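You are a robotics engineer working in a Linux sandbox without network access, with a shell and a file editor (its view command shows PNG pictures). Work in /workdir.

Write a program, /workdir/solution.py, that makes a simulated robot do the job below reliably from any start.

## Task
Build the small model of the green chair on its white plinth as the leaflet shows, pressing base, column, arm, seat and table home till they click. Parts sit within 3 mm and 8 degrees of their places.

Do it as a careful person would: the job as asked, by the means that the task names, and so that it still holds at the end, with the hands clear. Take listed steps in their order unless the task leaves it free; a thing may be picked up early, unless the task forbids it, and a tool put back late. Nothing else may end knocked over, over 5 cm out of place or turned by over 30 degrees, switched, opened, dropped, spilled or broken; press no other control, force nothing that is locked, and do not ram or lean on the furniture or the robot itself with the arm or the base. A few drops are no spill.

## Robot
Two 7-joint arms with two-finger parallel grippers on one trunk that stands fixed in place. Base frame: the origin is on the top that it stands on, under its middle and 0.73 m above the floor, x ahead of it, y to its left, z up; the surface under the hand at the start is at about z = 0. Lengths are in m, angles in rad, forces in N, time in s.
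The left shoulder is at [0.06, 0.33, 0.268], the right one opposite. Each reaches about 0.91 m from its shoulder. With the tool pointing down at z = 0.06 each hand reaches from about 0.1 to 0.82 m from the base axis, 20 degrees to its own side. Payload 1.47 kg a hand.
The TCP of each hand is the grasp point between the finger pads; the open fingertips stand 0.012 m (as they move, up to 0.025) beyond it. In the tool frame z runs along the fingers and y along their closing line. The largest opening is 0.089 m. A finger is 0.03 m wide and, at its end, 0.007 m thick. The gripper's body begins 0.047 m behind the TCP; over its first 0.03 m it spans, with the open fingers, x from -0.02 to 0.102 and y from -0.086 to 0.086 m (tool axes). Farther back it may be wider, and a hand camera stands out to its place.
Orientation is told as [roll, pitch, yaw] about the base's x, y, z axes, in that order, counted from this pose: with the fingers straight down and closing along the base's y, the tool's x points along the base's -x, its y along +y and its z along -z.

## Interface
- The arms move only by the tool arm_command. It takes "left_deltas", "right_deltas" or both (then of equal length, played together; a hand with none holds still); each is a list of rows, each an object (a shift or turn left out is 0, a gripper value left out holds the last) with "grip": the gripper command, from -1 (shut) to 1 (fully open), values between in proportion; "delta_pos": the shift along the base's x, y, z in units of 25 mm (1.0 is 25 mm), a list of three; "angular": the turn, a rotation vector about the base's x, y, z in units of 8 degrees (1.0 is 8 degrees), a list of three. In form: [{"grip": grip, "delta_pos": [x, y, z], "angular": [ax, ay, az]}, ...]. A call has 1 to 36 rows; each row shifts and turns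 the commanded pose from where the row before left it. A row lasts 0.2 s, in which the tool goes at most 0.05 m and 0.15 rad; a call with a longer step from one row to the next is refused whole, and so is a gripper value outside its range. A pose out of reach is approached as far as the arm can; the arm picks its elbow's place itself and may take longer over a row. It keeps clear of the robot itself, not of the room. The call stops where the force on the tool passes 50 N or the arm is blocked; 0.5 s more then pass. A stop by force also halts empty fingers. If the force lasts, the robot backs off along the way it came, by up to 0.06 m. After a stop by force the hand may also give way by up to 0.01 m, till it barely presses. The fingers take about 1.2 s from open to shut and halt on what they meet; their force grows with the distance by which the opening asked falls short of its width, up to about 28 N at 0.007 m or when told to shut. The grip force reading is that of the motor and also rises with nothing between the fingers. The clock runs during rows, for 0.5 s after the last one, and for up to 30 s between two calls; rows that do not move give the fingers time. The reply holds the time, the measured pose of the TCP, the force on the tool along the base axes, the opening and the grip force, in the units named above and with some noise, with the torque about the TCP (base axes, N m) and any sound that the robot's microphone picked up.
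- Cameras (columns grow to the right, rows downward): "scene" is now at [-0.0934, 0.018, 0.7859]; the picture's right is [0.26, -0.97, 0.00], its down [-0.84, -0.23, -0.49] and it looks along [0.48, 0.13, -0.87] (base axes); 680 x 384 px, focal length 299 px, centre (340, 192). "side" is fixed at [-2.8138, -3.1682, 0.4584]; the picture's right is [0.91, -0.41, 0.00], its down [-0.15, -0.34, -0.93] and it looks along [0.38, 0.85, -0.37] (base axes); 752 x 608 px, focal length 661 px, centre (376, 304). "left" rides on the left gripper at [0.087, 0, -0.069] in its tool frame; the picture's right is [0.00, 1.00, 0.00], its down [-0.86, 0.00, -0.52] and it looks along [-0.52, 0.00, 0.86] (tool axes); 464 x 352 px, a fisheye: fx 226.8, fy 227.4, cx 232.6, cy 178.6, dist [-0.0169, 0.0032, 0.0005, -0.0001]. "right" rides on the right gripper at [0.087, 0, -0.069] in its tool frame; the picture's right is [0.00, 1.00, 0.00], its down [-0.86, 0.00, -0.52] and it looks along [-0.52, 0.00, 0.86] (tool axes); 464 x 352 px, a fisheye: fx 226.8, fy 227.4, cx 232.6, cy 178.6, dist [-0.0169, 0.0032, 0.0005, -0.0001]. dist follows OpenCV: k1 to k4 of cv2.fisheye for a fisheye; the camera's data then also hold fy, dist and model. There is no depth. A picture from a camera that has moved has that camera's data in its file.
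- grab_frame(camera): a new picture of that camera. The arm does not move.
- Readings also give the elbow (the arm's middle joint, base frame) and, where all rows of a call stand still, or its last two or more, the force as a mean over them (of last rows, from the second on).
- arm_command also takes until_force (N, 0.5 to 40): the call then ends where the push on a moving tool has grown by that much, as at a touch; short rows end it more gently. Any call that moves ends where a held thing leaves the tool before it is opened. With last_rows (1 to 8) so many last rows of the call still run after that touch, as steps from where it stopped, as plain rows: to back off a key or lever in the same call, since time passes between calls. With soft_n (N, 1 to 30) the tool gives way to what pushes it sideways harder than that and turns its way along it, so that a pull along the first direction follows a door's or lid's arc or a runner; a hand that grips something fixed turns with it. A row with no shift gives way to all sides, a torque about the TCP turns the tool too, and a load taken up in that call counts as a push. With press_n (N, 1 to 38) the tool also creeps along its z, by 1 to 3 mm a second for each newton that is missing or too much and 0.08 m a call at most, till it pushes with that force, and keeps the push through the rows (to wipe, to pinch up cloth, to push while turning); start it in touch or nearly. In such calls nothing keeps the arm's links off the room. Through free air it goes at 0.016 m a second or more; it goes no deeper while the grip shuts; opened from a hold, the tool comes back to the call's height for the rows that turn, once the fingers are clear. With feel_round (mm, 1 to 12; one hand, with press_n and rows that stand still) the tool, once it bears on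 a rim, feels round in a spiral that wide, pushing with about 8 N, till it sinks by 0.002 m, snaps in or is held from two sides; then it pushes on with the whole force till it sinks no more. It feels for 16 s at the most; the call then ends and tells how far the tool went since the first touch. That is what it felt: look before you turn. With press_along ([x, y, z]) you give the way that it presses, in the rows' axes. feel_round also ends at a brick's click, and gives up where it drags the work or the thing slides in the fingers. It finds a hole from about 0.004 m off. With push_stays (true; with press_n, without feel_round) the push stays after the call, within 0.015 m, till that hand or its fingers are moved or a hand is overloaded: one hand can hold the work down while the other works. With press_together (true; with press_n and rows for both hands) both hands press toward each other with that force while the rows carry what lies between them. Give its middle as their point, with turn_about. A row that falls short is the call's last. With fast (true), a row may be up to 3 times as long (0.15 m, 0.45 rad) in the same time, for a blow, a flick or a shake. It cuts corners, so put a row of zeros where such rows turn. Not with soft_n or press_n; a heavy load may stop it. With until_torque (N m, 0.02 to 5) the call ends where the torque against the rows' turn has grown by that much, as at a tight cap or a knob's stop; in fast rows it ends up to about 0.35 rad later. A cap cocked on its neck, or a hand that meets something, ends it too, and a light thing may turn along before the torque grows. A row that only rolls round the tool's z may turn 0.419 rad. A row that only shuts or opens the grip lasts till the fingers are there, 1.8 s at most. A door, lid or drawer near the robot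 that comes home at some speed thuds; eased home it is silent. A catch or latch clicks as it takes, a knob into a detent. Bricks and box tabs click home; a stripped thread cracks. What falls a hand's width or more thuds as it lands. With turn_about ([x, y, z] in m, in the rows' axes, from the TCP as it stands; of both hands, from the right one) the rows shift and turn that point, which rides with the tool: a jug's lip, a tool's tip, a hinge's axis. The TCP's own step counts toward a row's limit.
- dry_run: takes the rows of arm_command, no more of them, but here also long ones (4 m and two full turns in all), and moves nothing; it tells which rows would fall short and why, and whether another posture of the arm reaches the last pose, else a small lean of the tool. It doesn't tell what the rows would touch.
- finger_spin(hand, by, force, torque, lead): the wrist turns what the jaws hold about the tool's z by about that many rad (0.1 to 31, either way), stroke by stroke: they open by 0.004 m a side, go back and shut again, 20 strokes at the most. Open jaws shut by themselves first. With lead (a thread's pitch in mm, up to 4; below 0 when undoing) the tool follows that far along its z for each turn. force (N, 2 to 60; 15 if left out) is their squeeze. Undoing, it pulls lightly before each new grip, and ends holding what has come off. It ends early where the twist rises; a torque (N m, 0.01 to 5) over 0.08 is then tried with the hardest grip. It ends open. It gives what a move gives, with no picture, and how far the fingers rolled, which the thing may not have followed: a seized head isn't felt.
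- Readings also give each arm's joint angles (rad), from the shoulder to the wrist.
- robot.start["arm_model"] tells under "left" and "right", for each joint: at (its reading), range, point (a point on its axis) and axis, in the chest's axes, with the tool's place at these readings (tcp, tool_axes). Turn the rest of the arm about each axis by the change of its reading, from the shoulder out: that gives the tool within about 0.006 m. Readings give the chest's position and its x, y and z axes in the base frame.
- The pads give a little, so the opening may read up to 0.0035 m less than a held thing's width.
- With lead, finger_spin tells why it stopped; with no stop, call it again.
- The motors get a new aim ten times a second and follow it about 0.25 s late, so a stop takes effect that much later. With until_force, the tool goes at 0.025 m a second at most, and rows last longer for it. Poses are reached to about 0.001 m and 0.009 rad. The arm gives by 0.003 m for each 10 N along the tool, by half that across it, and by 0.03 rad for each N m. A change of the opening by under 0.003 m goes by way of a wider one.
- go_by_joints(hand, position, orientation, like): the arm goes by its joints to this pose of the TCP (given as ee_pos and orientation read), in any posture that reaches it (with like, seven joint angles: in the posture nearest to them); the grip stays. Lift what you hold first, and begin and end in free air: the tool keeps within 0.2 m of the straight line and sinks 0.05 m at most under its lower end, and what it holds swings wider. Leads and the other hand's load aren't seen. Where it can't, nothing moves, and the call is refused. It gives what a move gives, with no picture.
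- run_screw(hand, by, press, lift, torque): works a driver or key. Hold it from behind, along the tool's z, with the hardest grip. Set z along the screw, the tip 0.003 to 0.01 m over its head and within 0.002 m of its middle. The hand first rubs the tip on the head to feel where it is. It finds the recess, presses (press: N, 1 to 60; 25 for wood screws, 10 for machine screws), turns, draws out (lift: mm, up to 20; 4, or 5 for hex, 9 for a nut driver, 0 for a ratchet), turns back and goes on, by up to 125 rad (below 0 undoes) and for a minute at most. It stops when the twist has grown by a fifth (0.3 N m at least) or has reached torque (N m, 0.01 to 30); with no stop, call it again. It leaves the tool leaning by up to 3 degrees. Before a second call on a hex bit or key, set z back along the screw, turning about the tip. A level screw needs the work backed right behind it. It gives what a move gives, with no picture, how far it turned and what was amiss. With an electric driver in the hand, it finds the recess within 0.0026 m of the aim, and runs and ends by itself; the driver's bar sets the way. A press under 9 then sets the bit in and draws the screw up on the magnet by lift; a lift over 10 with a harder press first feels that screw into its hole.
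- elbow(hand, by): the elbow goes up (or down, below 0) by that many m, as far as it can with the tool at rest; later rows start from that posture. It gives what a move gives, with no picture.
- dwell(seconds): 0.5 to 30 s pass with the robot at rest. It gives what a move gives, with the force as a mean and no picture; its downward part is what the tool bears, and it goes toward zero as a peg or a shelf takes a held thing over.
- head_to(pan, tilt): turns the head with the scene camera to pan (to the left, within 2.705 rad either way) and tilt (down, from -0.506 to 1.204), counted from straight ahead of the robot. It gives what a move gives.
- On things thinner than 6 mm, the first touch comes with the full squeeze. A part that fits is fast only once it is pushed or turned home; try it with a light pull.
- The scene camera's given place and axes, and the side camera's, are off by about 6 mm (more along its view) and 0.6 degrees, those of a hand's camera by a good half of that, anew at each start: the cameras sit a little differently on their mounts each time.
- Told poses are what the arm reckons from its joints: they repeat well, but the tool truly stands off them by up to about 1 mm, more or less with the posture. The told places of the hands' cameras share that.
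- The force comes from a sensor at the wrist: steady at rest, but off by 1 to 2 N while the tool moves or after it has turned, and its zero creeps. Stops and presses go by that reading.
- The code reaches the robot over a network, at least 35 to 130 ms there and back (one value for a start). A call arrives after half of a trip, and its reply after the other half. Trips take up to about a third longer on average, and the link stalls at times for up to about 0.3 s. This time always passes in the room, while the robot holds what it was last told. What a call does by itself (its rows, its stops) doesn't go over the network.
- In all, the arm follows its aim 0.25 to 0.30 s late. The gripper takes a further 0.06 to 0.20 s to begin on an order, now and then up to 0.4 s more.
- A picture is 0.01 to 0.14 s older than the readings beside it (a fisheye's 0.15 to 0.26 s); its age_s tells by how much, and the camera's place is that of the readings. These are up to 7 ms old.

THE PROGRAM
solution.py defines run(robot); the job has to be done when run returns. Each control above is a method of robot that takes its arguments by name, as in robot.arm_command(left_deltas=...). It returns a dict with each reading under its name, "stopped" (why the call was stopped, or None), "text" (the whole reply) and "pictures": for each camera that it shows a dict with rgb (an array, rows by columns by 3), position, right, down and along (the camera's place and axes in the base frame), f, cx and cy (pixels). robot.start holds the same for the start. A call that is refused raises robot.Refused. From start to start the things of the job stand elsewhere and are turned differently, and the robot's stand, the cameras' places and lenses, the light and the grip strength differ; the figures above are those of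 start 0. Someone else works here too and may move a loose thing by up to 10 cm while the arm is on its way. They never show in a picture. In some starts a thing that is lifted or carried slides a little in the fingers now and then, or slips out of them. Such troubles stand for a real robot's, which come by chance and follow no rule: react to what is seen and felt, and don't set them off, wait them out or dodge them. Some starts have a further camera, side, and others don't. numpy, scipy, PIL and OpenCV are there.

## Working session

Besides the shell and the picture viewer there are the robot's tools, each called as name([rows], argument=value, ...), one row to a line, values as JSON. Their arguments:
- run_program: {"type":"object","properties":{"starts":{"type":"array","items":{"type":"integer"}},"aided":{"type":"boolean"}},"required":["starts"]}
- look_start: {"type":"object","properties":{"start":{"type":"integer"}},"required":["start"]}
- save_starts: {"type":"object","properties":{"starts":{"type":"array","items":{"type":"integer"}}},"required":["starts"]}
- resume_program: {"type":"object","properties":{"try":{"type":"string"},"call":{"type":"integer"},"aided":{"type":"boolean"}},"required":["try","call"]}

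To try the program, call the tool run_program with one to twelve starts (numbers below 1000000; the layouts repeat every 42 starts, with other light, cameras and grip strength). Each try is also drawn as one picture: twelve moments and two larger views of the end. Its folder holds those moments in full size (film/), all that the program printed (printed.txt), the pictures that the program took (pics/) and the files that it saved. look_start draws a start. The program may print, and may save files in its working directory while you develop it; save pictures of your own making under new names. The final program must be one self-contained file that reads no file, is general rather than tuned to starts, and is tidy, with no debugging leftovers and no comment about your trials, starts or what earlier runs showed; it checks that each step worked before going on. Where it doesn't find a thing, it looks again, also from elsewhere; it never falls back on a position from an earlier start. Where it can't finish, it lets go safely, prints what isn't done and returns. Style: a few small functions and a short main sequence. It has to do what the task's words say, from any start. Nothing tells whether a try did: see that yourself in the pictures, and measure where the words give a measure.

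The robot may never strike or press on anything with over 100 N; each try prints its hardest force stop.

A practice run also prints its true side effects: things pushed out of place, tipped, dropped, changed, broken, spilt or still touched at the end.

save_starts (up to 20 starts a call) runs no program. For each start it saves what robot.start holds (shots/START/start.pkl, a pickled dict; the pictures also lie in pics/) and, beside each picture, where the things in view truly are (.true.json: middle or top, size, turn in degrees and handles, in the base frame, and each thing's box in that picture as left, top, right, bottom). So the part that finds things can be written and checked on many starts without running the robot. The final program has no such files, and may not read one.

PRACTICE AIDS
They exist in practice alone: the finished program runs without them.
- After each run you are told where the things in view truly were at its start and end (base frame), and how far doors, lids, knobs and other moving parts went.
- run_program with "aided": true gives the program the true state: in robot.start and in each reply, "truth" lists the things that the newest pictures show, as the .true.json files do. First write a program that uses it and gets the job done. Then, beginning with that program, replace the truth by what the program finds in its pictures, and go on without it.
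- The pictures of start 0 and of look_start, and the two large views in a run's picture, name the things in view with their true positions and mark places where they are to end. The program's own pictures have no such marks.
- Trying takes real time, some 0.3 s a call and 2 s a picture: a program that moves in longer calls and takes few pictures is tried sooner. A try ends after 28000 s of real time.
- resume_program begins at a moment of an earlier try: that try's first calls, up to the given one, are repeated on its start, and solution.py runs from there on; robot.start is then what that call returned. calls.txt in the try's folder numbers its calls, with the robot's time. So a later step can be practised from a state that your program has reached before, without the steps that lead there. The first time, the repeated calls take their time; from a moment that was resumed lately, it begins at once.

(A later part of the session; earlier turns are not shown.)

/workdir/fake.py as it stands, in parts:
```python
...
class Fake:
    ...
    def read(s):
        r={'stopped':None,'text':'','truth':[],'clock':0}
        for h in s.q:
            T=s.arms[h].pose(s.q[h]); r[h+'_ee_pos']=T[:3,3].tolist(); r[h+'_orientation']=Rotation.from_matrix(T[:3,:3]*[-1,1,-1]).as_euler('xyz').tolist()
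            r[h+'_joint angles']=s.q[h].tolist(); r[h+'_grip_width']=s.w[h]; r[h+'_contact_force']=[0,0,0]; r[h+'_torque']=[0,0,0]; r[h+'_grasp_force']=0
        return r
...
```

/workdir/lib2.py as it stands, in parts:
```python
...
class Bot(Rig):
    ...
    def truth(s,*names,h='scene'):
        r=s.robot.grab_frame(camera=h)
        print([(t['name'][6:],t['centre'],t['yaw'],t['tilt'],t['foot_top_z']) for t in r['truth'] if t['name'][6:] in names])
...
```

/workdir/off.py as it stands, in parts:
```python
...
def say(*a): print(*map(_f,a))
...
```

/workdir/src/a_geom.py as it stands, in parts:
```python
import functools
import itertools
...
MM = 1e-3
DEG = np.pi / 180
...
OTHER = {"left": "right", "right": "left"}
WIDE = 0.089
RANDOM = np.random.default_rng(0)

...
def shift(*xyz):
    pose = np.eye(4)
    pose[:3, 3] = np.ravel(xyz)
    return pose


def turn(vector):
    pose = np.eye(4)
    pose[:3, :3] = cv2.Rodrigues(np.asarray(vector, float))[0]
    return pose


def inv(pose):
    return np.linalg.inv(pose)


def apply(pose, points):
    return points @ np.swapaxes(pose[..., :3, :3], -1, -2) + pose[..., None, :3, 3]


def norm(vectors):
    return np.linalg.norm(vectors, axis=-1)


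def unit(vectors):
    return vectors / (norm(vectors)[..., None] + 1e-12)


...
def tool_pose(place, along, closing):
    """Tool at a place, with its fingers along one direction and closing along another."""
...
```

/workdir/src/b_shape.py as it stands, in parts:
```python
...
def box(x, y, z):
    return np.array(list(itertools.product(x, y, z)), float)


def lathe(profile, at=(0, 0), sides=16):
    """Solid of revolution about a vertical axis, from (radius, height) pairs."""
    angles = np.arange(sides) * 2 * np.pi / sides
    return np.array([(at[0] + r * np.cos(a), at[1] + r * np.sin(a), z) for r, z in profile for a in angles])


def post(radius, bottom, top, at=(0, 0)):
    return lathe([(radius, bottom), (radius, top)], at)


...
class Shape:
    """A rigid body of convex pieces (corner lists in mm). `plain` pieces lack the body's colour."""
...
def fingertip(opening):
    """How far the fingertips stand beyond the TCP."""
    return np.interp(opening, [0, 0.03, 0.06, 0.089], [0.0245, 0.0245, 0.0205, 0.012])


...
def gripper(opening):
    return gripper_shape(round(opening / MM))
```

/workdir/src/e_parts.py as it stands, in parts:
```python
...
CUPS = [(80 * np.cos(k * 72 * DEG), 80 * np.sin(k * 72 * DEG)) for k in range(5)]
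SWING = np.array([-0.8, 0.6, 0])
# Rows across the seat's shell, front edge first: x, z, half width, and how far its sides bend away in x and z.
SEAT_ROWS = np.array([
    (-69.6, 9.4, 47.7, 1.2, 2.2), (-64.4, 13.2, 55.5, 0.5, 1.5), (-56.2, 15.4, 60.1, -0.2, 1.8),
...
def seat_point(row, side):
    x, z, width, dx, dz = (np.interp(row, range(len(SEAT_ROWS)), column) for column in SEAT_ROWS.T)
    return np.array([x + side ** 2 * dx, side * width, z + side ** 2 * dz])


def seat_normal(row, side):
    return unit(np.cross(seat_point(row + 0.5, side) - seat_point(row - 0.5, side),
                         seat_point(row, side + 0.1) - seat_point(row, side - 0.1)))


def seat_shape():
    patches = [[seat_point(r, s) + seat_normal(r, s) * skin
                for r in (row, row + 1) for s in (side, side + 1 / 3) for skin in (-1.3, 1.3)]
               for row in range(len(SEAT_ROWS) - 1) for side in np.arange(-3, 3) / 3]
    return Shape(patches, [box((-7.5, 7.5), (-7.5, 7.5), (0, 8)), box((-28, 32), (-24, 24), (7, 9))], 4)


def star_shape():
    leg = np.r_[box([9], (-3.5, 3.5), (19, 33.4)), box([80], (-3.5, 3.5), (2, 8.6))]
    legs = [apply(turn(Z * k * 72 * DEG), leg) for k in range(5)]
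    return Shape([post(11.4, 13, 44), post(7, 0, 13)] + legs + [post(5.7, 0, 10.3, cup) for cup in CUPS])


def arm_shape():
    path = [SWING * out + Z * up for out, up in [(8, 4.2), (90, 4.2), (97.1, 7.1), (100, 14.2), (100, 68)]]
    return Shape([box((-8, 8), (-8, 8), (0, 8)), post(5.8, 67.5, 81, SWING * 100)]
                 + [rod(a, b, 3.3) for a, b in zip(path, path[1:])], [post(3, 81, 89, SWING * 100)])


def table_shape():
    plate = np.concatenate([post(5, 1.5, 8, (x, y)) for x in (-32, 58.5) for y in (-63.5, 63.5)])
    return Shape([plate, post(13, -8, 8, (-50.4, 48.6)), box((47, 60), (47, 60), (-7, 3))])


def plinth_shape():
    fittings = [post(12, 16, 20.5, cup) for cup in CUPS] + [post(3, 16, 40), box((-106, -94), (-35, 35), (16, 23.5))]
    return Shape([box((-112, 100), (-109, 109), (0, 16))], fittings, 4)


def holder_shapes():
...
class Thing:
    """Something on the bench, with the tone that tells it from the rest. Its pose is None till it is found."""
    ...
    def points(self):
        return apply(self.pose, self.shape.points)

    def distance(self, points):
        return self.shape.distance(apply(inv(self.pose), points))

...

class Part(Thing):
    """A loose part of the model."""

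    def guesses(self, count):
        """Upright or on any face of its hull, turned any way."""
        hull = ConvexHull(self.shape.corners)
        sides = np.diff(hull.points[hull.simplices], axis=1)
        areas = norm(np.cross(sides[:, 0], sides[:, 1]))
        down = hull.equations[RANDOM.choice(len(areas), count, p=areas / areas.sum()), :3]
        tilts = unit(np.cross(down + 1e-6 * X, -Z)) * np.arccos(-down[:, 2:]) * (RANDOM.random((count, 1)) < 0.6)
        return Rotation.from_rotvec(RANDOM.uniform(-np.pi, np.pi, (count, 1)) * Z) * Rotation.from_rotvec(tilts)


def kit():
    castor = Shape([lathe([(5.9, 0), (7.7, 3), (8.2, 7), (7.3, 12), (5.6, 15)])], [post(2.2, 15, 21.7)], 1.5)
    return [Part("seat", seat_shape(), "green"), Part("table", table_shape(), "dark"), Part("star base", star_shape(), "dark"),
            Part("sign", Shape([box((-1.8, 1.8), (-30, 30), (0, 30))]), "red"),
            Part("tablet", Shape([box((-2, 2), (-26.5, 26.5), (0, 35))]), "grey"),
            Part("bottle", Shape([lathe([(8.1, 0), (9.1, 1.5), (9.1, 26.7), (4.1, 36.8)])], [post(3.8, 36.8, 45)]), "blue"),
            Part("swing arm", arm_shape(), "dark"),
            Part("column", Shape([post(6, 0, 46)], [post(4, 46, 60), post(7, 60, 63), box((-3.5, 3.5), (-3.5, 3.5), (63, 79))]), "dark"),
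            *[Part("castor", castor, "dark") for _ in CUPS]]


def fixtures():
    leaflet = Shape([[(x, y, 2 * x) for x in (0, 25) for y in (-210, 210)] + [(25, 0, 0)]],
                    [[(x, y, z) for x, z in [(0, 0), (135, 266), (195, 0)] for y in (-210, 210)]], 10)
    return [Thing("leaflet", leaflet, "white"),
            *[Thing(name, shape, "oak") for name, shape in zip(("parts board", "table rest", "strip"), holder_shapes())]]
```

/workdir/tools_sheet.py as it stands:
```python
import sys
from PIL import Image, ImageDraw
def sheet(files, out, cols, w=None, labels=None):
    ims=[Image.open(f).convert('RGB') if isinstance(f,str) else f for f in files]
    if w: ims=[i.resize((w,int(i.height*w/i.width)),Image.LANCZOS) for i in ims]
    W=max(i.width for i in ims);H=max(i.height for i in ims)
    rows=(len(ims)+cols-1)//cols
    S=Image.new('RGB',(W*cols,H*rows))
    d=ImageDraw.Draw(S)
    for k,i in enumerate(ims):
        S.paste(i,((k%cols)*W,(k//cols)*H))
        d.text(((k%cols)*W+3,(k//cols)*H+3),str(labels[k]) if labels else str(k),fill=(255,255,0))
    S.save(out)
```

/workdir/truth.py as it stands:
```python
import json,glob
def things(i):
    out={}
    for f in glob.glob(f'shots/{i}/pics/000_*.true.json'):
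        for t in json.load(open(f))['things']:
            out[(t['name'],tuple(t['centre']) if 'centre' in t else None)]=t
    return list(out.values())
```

```bash
cd /workdir && cat dev.py exp.py mkexp.sh off.py tfind.py fake.py
```

```text
# ---------------------------------------------------------------- development aids (stripped from the final file)
import pickle, time, os
_T0=time.time(); _LOG=open('log.txt','w'); _SHOTS=open('shots.pkl','wb'); _N=[0,0]
def _f(x):
    if isinstance(x,np.ndarray) and x.shape==(4,4): return '<%s %s>'%(np.round(x[:3,3]*1e3,1).tolist(),np.round(rotvec(x)/DEG,1).tolist())
    if isinstance(x,np.ndarray): return str(np.round(x,3).tolist())
    if isinstance(x,(float,np.floating)): return '%.4g'%x
    return str(x)
def log(*a): print('[%4.0f c%d p%d]'%(time.time()-_T0,*_N),*map(_f,a),file=_LOG,flush=True)
_call,_view=Rig.call,Rig.view
def _dcall(s,control,**k):
    q0=s.joints(k['hand']) if control=='go_by_joints' else None
    _N[0]+=1; r=_call(s,control,**k)
    if q0 is not None and abs(s.joints(k['hand'])-k['like']).max()>.15: log('POSTURE OFF',k['hand'],q0,np.array(k['like']),s.joints(k['hand']))
    if r and 'until_force' not in k: log('STOPPED',control,r)
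    if s.reading.get('heard'): log('heard',s.reading['heard'])
    return r
def _dview(s,hand,picture,truth=None):
    pickle.dump(dict(hand=hand,pic=picture,truth=truth,read={k:v for k,v in s.reading.items() if k not in('pictures','truth')}),_SHOTS); _SHOTS.flush()
    v=_view(s,hand,picture); v.n=_N[1]; _N[1]+=1; return v
def _dpicture(s,hand):
    s.call('dwell',seconds=.5); r=s.robot.grab_frame(camera=hand); _N[0]+=1; s.truth=r.get('truth') or []
    return s.view(hand,r['pictures'][hand],r.get('truth'))
Rig.call,Rig.view,Rig.picture=_dcall,_dview,_dpicture
def run(robot):
    rig=Rig(robot)
    reach=max(rig.arms['left'].points[0,1]+.15,rig.pose('left')[1,3]+.09)
    rig.walls=np.array([[0,-1,0,reach],[-1,0,0,.64],[0,0,1,-.19]])
    views=[rig.view(h,robot.start['pictures'][h]) for h in HANDS]
    for h in ('right','left'): log(h,rig.park(h))
    tr=[]
    for h in HANDS: views.append(rig.picture(h)); tr+=rig.truth
    i=int(np.argmin([norm(np.subtract(pickle.load(open(f'/workdir/shots/{i}/start.pkl','rb'))['left_ee_pos'],robot.start['left_ee_pos'])) for i in range(42)]))
    y=.104+{25:50,9:400,**{k:100 for k in (2,3,6,13,22,34,37)},**{k:200 for k in (30,31,41)}}.get(i,0)/1e3; print(i,y)
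    rig.walls[0,3]=y+.38
    for hand,dys in (('right',(-.3,-.1)),('left',(.08,.26))):
        home=rig.arms[hand].points[0]+(.3,0,.1)
        for k in range(10):
            target=np.array([.3,y+dys[k%2],0]); az=(k*36+200)*DEG; r=(.22,.12,.28)[k%3]
            eye=target+(r*np.cos(az),r*np.sin(az),.35)
            for pull,roll in itertools.product((0,.2,.4,.6),(0,.6,-.6)):
                if rig.travel(hand,looking(eye+(home-eye)*pull,target,roll)): views.append(rig.picture(hand)); log(hand,k,pull,roll); break
            else: log('no view',hand,k)
        rig.park(hand)
    print(len(views),time.time()-_T0,_N)
cat src/a_geom.py src/b_shape.py src/c_view.py src/d_arm.py src/g_robot.py dev.py exp.py > solution.py
import pickle, numpy as np, cv2, sys, time, types, glob, os
from PIL import Image
from tools_sheet import sheet
def _f(x):
    if isinstance(x,np.ndarray) and x.shape==(4,4): return '<%s %s>'%(np.round(x[:3,3]*1e3,1).tolist(),np.round(rotvec(x)/DEG,1).tolist())
    if isinstance(x,np.ndarray): return str(np.round(x,3).tolist())
    if isinstance(x,(float,np.floating)): return '%.4g'%x
    return str(x)
VERBOSE=[0]
def log(*a):
    if VERBOSE[0]: print(*map(_f,a))
def say(*a): print(*map(_f,a))
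for f in sorted(glob.glob('/workdir/src/*.py')): exec(compile(open(f).read(),f,'exec'))
np.set_printoptions(precision=2,suppress=True,linewidth=200)
def shots(run):
    out=[]
    with open(f'/workdir/runs/{run}/shots.pkl','rb') as f:
        while 1:
            try: out.append(pickle.load(f))
            except EOFError: return out
def pin_y(run):
    i=int(run.split('start')[1])%42
    return .104+{25:50,9:400,**{k:100 for k in (2,3,6,13,22,34,37)},**{k:200 for k in (30,31,41)}}.get(i,0)/1e3
def load(run,idx=None):
    S=shots(run); r0=dict(S[0]['read']); r0.setdefault('arm_model',pickle.load(open('/workdir/shots/0/start.pkl','rb'))['arm_model'])
    r0['pictures']={s['hand']:s['pic'] for s in S[:2]}
    rig=Rig(types.SimpleNamespace(start=r0)); V=[]
    for i,s in enumerate(S):
        if idx is not None and i not in idx: continue
        rig.reading=s['read']; v=rig.view(s['hand'],s['pic']); v.raw=s['pic']['rgb']; v.s=s; v.n=i; V.append(v)
    if os.path.exists(f'/workdir/tmp/{run}.mount'):
        for h,m in pickle.load(open(f'/workdir/tmp/{run}.mount','rb')).items(): rig.cameras[h].mount=m
    return rig,V
def truths(V):
    out=[]
    for v in V[::-1]:
        for t in v.s['truth'] or []:
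            if not any(o['name']==t['name'] and norm(np.subtract(o['centre'],t['centre']))<(.012 if 'castor' in t['name'] or 'marker' in t['name'] else .2) for o in out): out.append(t)
    return out
def overlay(v,thing,pose,size=300,others=(),zoom=1.15):
    p,o,e,c=outline_errors(thing,pose,v,2,others); uv=v.project(apply(pose,thing.shape.corners))
    m=(uv.min(0)+uv.max(0))/2; k=size/(np.ptp(uv,axis=0).max()*zoom+8)
    im=cv2.warpAffine(v.raw,np.array([[k,0,size/2-k*m[0]],[0,k,size/2-k*m[1]]]),(size,size),flags=cv2.INTER_CUBIC)
    im=(255*(im/max(np.percentile(im,99),1)).clip(0,1)**.75).astype(np.uint8)
    for q,ee,cc in zip((v.project(p)-m)*k+size/2,e,c): cv2.circle(im,q.round().astype(int),1,(0,255,0) if abs(ee)<1 and cc>.4 else (255,0,0),-1)
    return Image.fromarray(im)
SURVEYS=[os.path.basename(p) for p in sorted(glob.glob('/workdir/runs/02[45]_*'))]
from off import *
from off import _f
def tilt(T): return round(np.arccos(np.clip(T[2,2],-1,1))/DEG)
VERBOSE[0]='-v' in sys.argv
for run in [a for a in sys.argv[1:] if a!='-v'] or SURVEYS:
    rig,V=load(run); y=pin_y(run); TR=truths(V); found=[]; out=[]; t0=time.time()
    W=find_walls(V); out.append(str(((np.r_[find_walls(V[:4])[:,3],W[:,3]]-[0,y,0,y])*1e3).round()))
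    low,high=np.array((.04,y-.45,-.004)),np.r_[W[:,3],.104]
    for p in [Thing('plinth',plinth_shape(),'white')]+fixtures()+kit()[:3]+[None]+kit()[3:]:
        t=time.time()
        if p is None:
            C=list(find_clutter(V,low-.12*Y,high-.05,found)); found+=C; S=Search(V,low,high,found,W)
            out.append(str([len(C)]+[(np.r_[c.middle()[:2]-[0,y],np.ptp(c.shape.corners,axis=0)]*1e3).astype(int).tolist() for c in C if c.shape.corners[:,1].max()>y-.42])); log(time.time()-t); continue
        if p.name=='seat': S=Search(V,low,high+Z*.05,found,W)
        if p.name=='plinth': q,s=find_fixture(p,V[:4],(.1,-.5),W[:,3],[]); out.append('p0 %.2f %s'%(s,((q[:2,3]-[.41,y])*1e3).round()))
        if isinstance(p,Part): p.pose,s=S.find(p); S.exclude(p,.005); S.known.append(p)
        else: p.pose,s=find_fixture(p,V,low,high-X*.03,found)
        if p.name=='plinth': p.pose=fit(p,p.pose,V,reaches=(3,2,2),doubt=(.01,.01,1e-6,1e-6,1e-6,.1)); out.append(_f(shift(-.41,-y,0)@p.pose))
        if p.pose is None: out.append(p.name+' NONE'); continue
        found.append(p)
        c=[t_ for t_ in TR if t_['name'].endswith(p.name)] or [dict(centre=[.404,y,.02] if p.name=='plinth' else p.middle(),tilt=0)]
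        c=min(c,key=lambda c:norm(c['centre']-p.middle())); e=(p.middle()-c['centre'])*1e3
        if p.name=='star base': e=np.array([norm((p.pose[:3,3]-c['centre'])[:2])*1e3-7.7,0,e[2]])
        tt=tilt(p.pose) if p.name!='sign' else min(tilt(p.pose),180-tilt(p.pose))
        out.append('%s %.1f%s'%(p.name[:3]+p.name[-1],s,'' if norm(e)<4.5 and abs(tt-c['tilt'])<(20 if p.name=='castor' else 8) else '%s t%d/%d'%(e.round().astype(int).tolist(),tt,c['tilt'])))
        log(time.time()-t)
    pickle.dump((W,found),open(f'tmp/{run}.found','wb'))
    out=[o for o in out[3:] if '[' in o[1:] or not (o[0]=='[' or o[-3]=='1')]; print(run,round(time.time()-t0),' | '.join(out),flush=True)
import os, pickle, numpy as np, importlib, sys
from scipy.spatial.transform import Rotation
class Fake:
    class Refused(Exception): pass
    def __init__(s,S,start=0,joints=None):
        s.S=S; import truth; os.chdir('/workdir'); s.truth=truth.things(start); os.chdir('tmp'); s.start=pickle.load(open(f'/workdir/shots/{start}/start.pkl','rb'))
        ch=np.array(s.start['chest position'])
        s.arms={h:S.Arm(s.start['arm_model'][h],ch) for h in S.HANDS}
        s.q={h:np.array(s.start[h+'_joint angles']) for h in S.HANDS}; s.w={h:.0889 for h in S.HANDS}
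        if joints: s.q.update({h:np.array(q) for h,q in joints.items()}); s.start.update(s.read())
    def read(s):
        r={'stopped':None,'text':'','truth':[],'clock':0}
        for h in s.q:
            T=s.arms[h].pose(s.q[h]); r[h+'_ee_pos']=T[:3,3].tolist(); r[h+'_orientation']=Rotation.from_matrix(T[:3,:3]*[-1,1,-1]).as_euler('xyz').tolist()
            r[h+'_joint angles']=s.q[h].tolist(); r[h+'_grip_width']=s.w[h]; r[h+'_contact_force']=[0,0,0]; r[h+'_torque']=[0,0,0]; r[h+'_grasp_force']=0
        return r
    def go_by_joints(s,hand,position,orientation,like): s.q[hand]=np.array(like); return s.read()
    def dwell(s,seconds): return s.read()
    def grab_frame(s,camera): return {'pictures':{camera:s.start['pictures'].get(camera)},'truth':s.truth}
    def arm_command(s,**k):
        S=s.S
        for h in s.q:
            for row in k.get(h+'_deltas',[]):
                if 'grip' in row: s.w[h]=max((row['grip']+1)/2*.089,.008)
                if 'delta_pos' in row:
                    T=s.arms[h].pose(s.q[h]); p=T[:3,3]+np.array(row['delta_pos'])*.025; T=S.turn(np.array(row.get('angular',[0,0,0]))*8*S.DEG)@T; T[:3,3]=p
                    Q=s.arms[h].postures(T,0.0)
                    if not len(Q): print('FAKE unreachable'); continue
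                    s.q[h]=Q[np.argmin(S.norm(Q-s.q[h]))]
        return s.read()
if __name__=='__main__':
    import solution as S, os
    os.chdir('tmp'); J=eval(sys.argv[2]) if len(sys.argv)>2 else None
    S.run(Fake(S,int(sys.argv[1]),J))
```

View /workdir/start0/pics/000_scene.png

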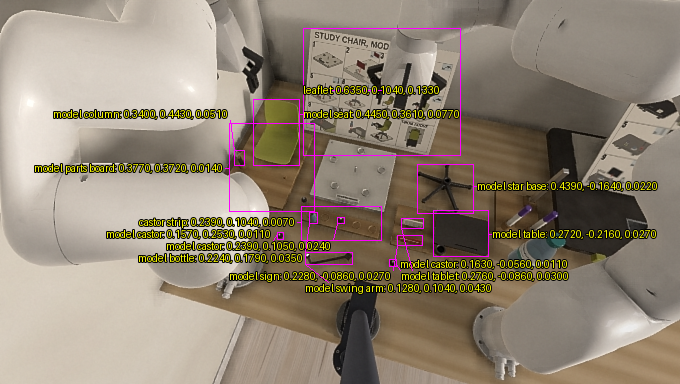

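```bash
cd /workdir && python - <<'E'
import re
p='src/e_parts.py'; s=open(p).read()
a=s.index('def table_shape'); b=s.index('def plinth_shape')
s=s[:a]+'''def table_shape():
    plate = np.concatenate([post(5, 8.5, 15, (x, y)) for x in (-85.5, 5) for y in (-117, 10)])
    return Shape([plate, post(13, -1, 15, HOLDER), box((-6.5, 6.5), (-6.5, 6.5), (0, 10))])


'''+s[b:]
s=s.replace('SWING = np.array([-0.8, 0.6, 0])\n','SWING = np.array([-0.8, 0.6, 0])\nHOLDER = (-103.9, -4.9)\n')
s=s.replace('''    return Shape([box((-112, 100), (-109, 109), (0, 16))], fittings, 4)''','''    return Shape([box((-112, 100), (-109, 109), (15.5, 16))], [box((-112, 100), (-109, 109), (0, 15.5))] + fittings, 4)''')
a=s.index('class Part(Thing)')
s=s[:a]+'''class Part(Thing):
    """A loose part of the model.

    `rests` are the sides that it may be set down on, `folds` is in how many ways it fits when turned about its
    axis, and `looks` is in how many it looks the same. `depth` (mm) is how far it slides into its place.
    """

    def __init__(self, name, shape, tone, grasps, rests=(-Z,), folds=1, looks=None, depth=9, clicks=False):
        super().__init__(name, shape, tone)
        self.rests, self.folds, self.looks, self.depth, self.clicks = rests, folds, looks or folds, depth * MM, clicks
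        self.grasps = [grasp for grasp in grasps
                       if gripper(grasp.width + SPARE).distance(apply(inv(grasp.pose), shape.points)).min() > 0]
        self.target, self.sure = None, 0

    def guesses(self, count):
        """Upright or on any face of its hull, turned any way."""
        hull = ConvexHull(self.shape.corners)
        sides = np.diff(hull.points[hull.simplices], axis=1)
        areas = norm(np.cross(sides[:, 0], sides[:, 1]))
        down = hull.equations[RANDOM.choice(len(areas), count, p=areas / areas.sum()), :3]
        tilts = unit(np.cross(down + 1e-6 * X, -Z)) * np.arccos(-down[:, 2:]) * (RANDOM.random((count, 1)) < 0.6)
        return Rotation.from_rotvec(RANDOM.uniform(-np.pi, np.pi, (count, 1)) * Z) * Rotation.from_rotvec(tilts)

    def resting(self, down):
        """The pose, about the origin, in which it comes to rest when it is set on one of its sides."""
        centre, faces = self.shape.points.mean(0), ConvexHull(self.shape.corners).equations
        for _ in range(9):
            down = faces[np.argmin(faces[:, :3] @ down / (faces[:, :3] @ centre + faces[:, 3])), :3]
        pose = turn(unit(np.cross(down + 1e-6 * X, -Z)) * np.arccos(-down[2])) @ shift(-centre)
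        return shift(-Z * apply(pose, self.shape.corners)[:, 2].min()) @ pose


# A `firm` grasp bears the press into place; a `propped` one is lowered till the pads' edges rest on the part.
Grasp = collections.namedtuple("Grasp", "pose width cost firm propped")


def pinches(point, along, closing, width, leans, depths, sides=(0,), cost=0.0, firm=True, propped=False):
    """Grasps (mm, degrees) whose pads meet a point at some depth from their tips and some way to their side."""
    for lean, flip, depth, side in itertools.product(leans, (0, np.pi), depths, sides):
        pose = tool_pose(np.multiply(point, MM), along, closing) @ turn(Y * lean * DEG)
        pose = pose @ shift(-side * MM, 0, depth * MM - fingertip(width * MM)) @ turn(Z * flip)
        yield Grasp(pose, width * MM, cost + 0.04 * abs(side) + 0.1 * abs(depth - depths[0]), firm, propped)


def fan(most, step=15):
    return range(-most, most + 1, step)


def card(name, tone, thickness, length, height, folds):
    grasps = [*pinches((0, 0, height - 7), -Z, X, thickness, fan(45), (8,)),
              *pinches((0, 0, height - 5), -Z, Y, length, fan(90), (0.5, 2), (-9, 0, 9), cost=1)]
    shape = Shape([box((-thickness / 2, thickness / 2), (-length / 2, length / 2), (0, height))])
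    return Part(name, shape, tone, grasps, (X, -X), folds)


def castor():
    shape = Shape([lathe([(5.9, 0), (7.7, 3), (8.2, 7), (7.3, 12), (5.6, 15)])], [post(2.2, 15, 21.7)], 1.5)
    return Part("castor", shape, "dark", pinches((0, 0, 7), -Z, Y, 16.7, fan(150, 10), (4, 3, 1.5), (-8, 0, 8)), (-Z, X), ROUND)


def star_base():
    grasps = [grasp for k in range(3) for grasp in pinches((0, 0, 40), -Z, turn(Z * k * 12 * DEG)[:3, 1], 22.7, fan(15), (5,))]
    grasps += pinches((55, 0, 12), -Z, Y, 7, fan(180), (6,), cost=1.5)
    return Part("star base", star_shape(), "dark", grasps, folds=5, clicks=True)


def column():
    shape = Shape([post(6, 0, 46)], [post(4, 46, 60), post(7, 60, 63), box((-3.5, 3.5), (-3.5, 3.5), (63, 79))])
    grasps = pinches((0, 0, 73), -Z, Y, 7.2, fan(90, 10), (6, 3), (-9, 0, 9))
    return Part("column", shape, "dark", grasps, (X,), folds=4, looks=ROUND, depth=27, clicks=True)


def swing_arm():
    grasps = [*pinches(SWING * 30 + Z * 4.2, -Z, np.cross(Z, SWING), 6.8, fan(20, 10), (3,), (-8, 0, 8)),
              *pinches(SWING * 32 + Z * 4.2, np.cross(Z, SWING), Z, 6.8, fan(180), (5,), cost=0.5),
              *pinches(SWING * 100 + Z * 48, -Z, SWING, 6.8, fan(135), (4,), (-9, 0, 9), cost=0.5, firm=False)]
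    return Part("swing arm", arm_shape(), "dark", grasps, depth=18, clicks=True)


def seat():
    back = turn(Y * 17.7 * DEG)[:3]
    grasps = [*pinches((74.2, 0, 108), -back[:, 2], back[:, 0], 5, fan(45), (16,)),
              *pinches(seat_point(2, 0), X, Z, 5, fan(45), (8,), cost=1)]
    for row, side in itertools.product((3, 9), (-0.8, 0.8)):
        inward = seat_point(row, 0.8 * side) - seat_point(row, 1.2 * side)
        grasps += pinches(seat_point(row, side), inward, seat_normal(row, side), 4, fan(45), (8,), cost=1.5, firm=False)
    return Part("seat", seat_shape(), "green", grasps, clicks=True)


def table():
    grasps = list(pinches((-90, HOLDER[1], 16.5), -Z - X, Y, 26.3, [0], [22], [-16.5], propped=True))
    for angle in fan(30):
        grasps += pinches((*HOLDER, 8), -Z, turn(Z * angle * DEG)[:3, 1], 26.3, fan(180), (6,), (-6, 6), firm=False)
    return Part("table", table_shape(), "dark", grasps, clicks=True)


def bottle():
    shape = Shape([lathe([(8.1, 0), (9.1, 1.5), (9.1, 26.7), (4.1, 36.8)])], [post(3.8, 36.8, 45)])
    return Part("bottle", shape, "blue", pinches((0, 0, 22), -Z, Y, 18.4, fan(120), (6, 3), (-8, 0, 8)), (-Z, X), ROUND, depth=14)


def kit():
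    return [seat(), table(), star_base(), card("sign", "red", 3.6, 60, 30, 2), card("tablet", "grey", 4, 53, 35, 1),
            bottle(), swing_arm(), column(), *[castor() for _ in CUPS]]


def fixtures():
    leaflet = Shape([[(x, y, 2 * x) for x in (0, 25) for y in (-210, 210)] + [(25, 0, 0)]],
                    [[(x, y, z) for x, z in [(0, 0), (135, 266), (195, 0)] for y in (-210, 210)]], 10)
    return [Thing("leaflet", leaflet, "white"),
            *[Thing(name, shape, "oak") for name, shape in zip(("parts board", "table rest", "strip"), holder_shapes())]]


# The sockets and slots that the holders have for parts: the holder, and the place on it.
SOCKETS = {"column": ("parts board", (-37, 70, 12)), "sign": ("table rest", (-46, 82, 12)),
           "tablet": ("table rest", (2, 82, 12))}
# The leaflet's steps: the part, what it goes on, and the place on that.
STEPS = [("sign", "plinth", (-100, 0, 16)), *[("castor", "plinth", (*cup, 16)) for cup in CUPS],
         ("star base", "plinth", (0, 0, 32)), ("column", "star base", (0, 0, 17.3)),
         ("swing arm", "column", (0, 0, 62)), ("seat", "swing arm", (0, 0, 8.7)), ("table", "swing arm", (-80, 60, 80.5)),
         ("tablet", "table", (-81.8, -66.5, 10.5)), ("bottle", "table", (*HOLDER, 1.5))]
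'''
open(p,'w').write(s)
p='src/a_geom.py'; s=open(p).read()
s=s.replace('import functools','import collections\nimport functools').replace('WIDE = 0.089\n','WIDE = 0.089  # the largest opening\nSPARE = 0.01  # how much wider than a part the fingers open\nROUND = 24  # so many turns stand for any turn of a round part\n')
open(p,'w').write(s)
E
python - <<'E'
from off import *
t=time.time(); K=kit(); print(time.time()-t)
for p in K[:9]:
    say(p.name,len(p.grasps),sum(g.firm for g in p.grasps),[round(np.arccos(p.resting(d)[2,2])/DEG) for d in p.rests])
s=K[0]
for g in s.grasps[6:8]: say(inv(g.pose))
for g in K[1].grasps[:2]: say(g.pose,g.pose[:3,0],g.pose[:3,2],g.propped, (np.array([-90,-4.9,15])+16.5*g.pose[:3,0]*np.sign(g.pose[2,0])-2.5*g.pose[:3,2]))
import truth
for n in ('model seat','model table','model swing arm','model castor','model bottle'):
    print(n,sorted(round(t.get('tilt',0)) for i in range(42) for t in truth.things(i) if t['name']==n and t.get('tilt',0)>1))
E
```

```text
1.9632909297943115
seat 80 28 [16]
table 89 1 [4]
star base 58 58 [0]
sign 170 170 [90, 90]
tablet 170 170 [90, 90]
bottle 204 204 [0, 90]
swing arm 184 70 [1]
column 228 228 [89]
castor 558 558 [0, 100]
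<[0.0, -37.9, 133.9] [117.7, 117.7, -18.3]>
<[-0.0, 37.9, 133.9] [-117.7, 117.7, 18.3]>
<[-99.9, -4.9, 29.9] [-0.0, -135.0, -0.0]> [-0.707, 0.0, 0.707] [-0.707, 0.0, -0.707] True [-99.899, -4.9, 28.435]
<[-107.8, -3.9, -11.0] [3.9, 29.8, -14.7]> [0.837, -0.224, -0.5] [0.483, -0.129, 0.866] False [-105.01, -0.878, 21.085]
model seat [4, 6, 6, 6, 6, 7, 8, 10, 15, 15, 15, 16, 17, 17, 17, 17, 18, 21, 21, 21, 22, 22, 23, 28, 30, 31, 31, 32, 36, 38, 49, 53, 57, 66]
model table [7, 8, 9, 10, 11, 11, 11, 13, 14, 14, 14, 15]
model swing arm [2, 2, 2, 2, 2, 2, 2, 2, 2, 2, 2, 2, 2, 2, 2, 2, 2, 2, 2, 2, 2, 2, 3, 76, 87, 87, 88, 88, 90, 91, 91, 92, 92, 96]
model castor [4, 12, 13, 14, 14, 16, 16, 18, 22, 90, 90, 90, 90, 90, 90, 90, 90, 90, 129, 129]
model bottle [67, 90, 90, 90]
```

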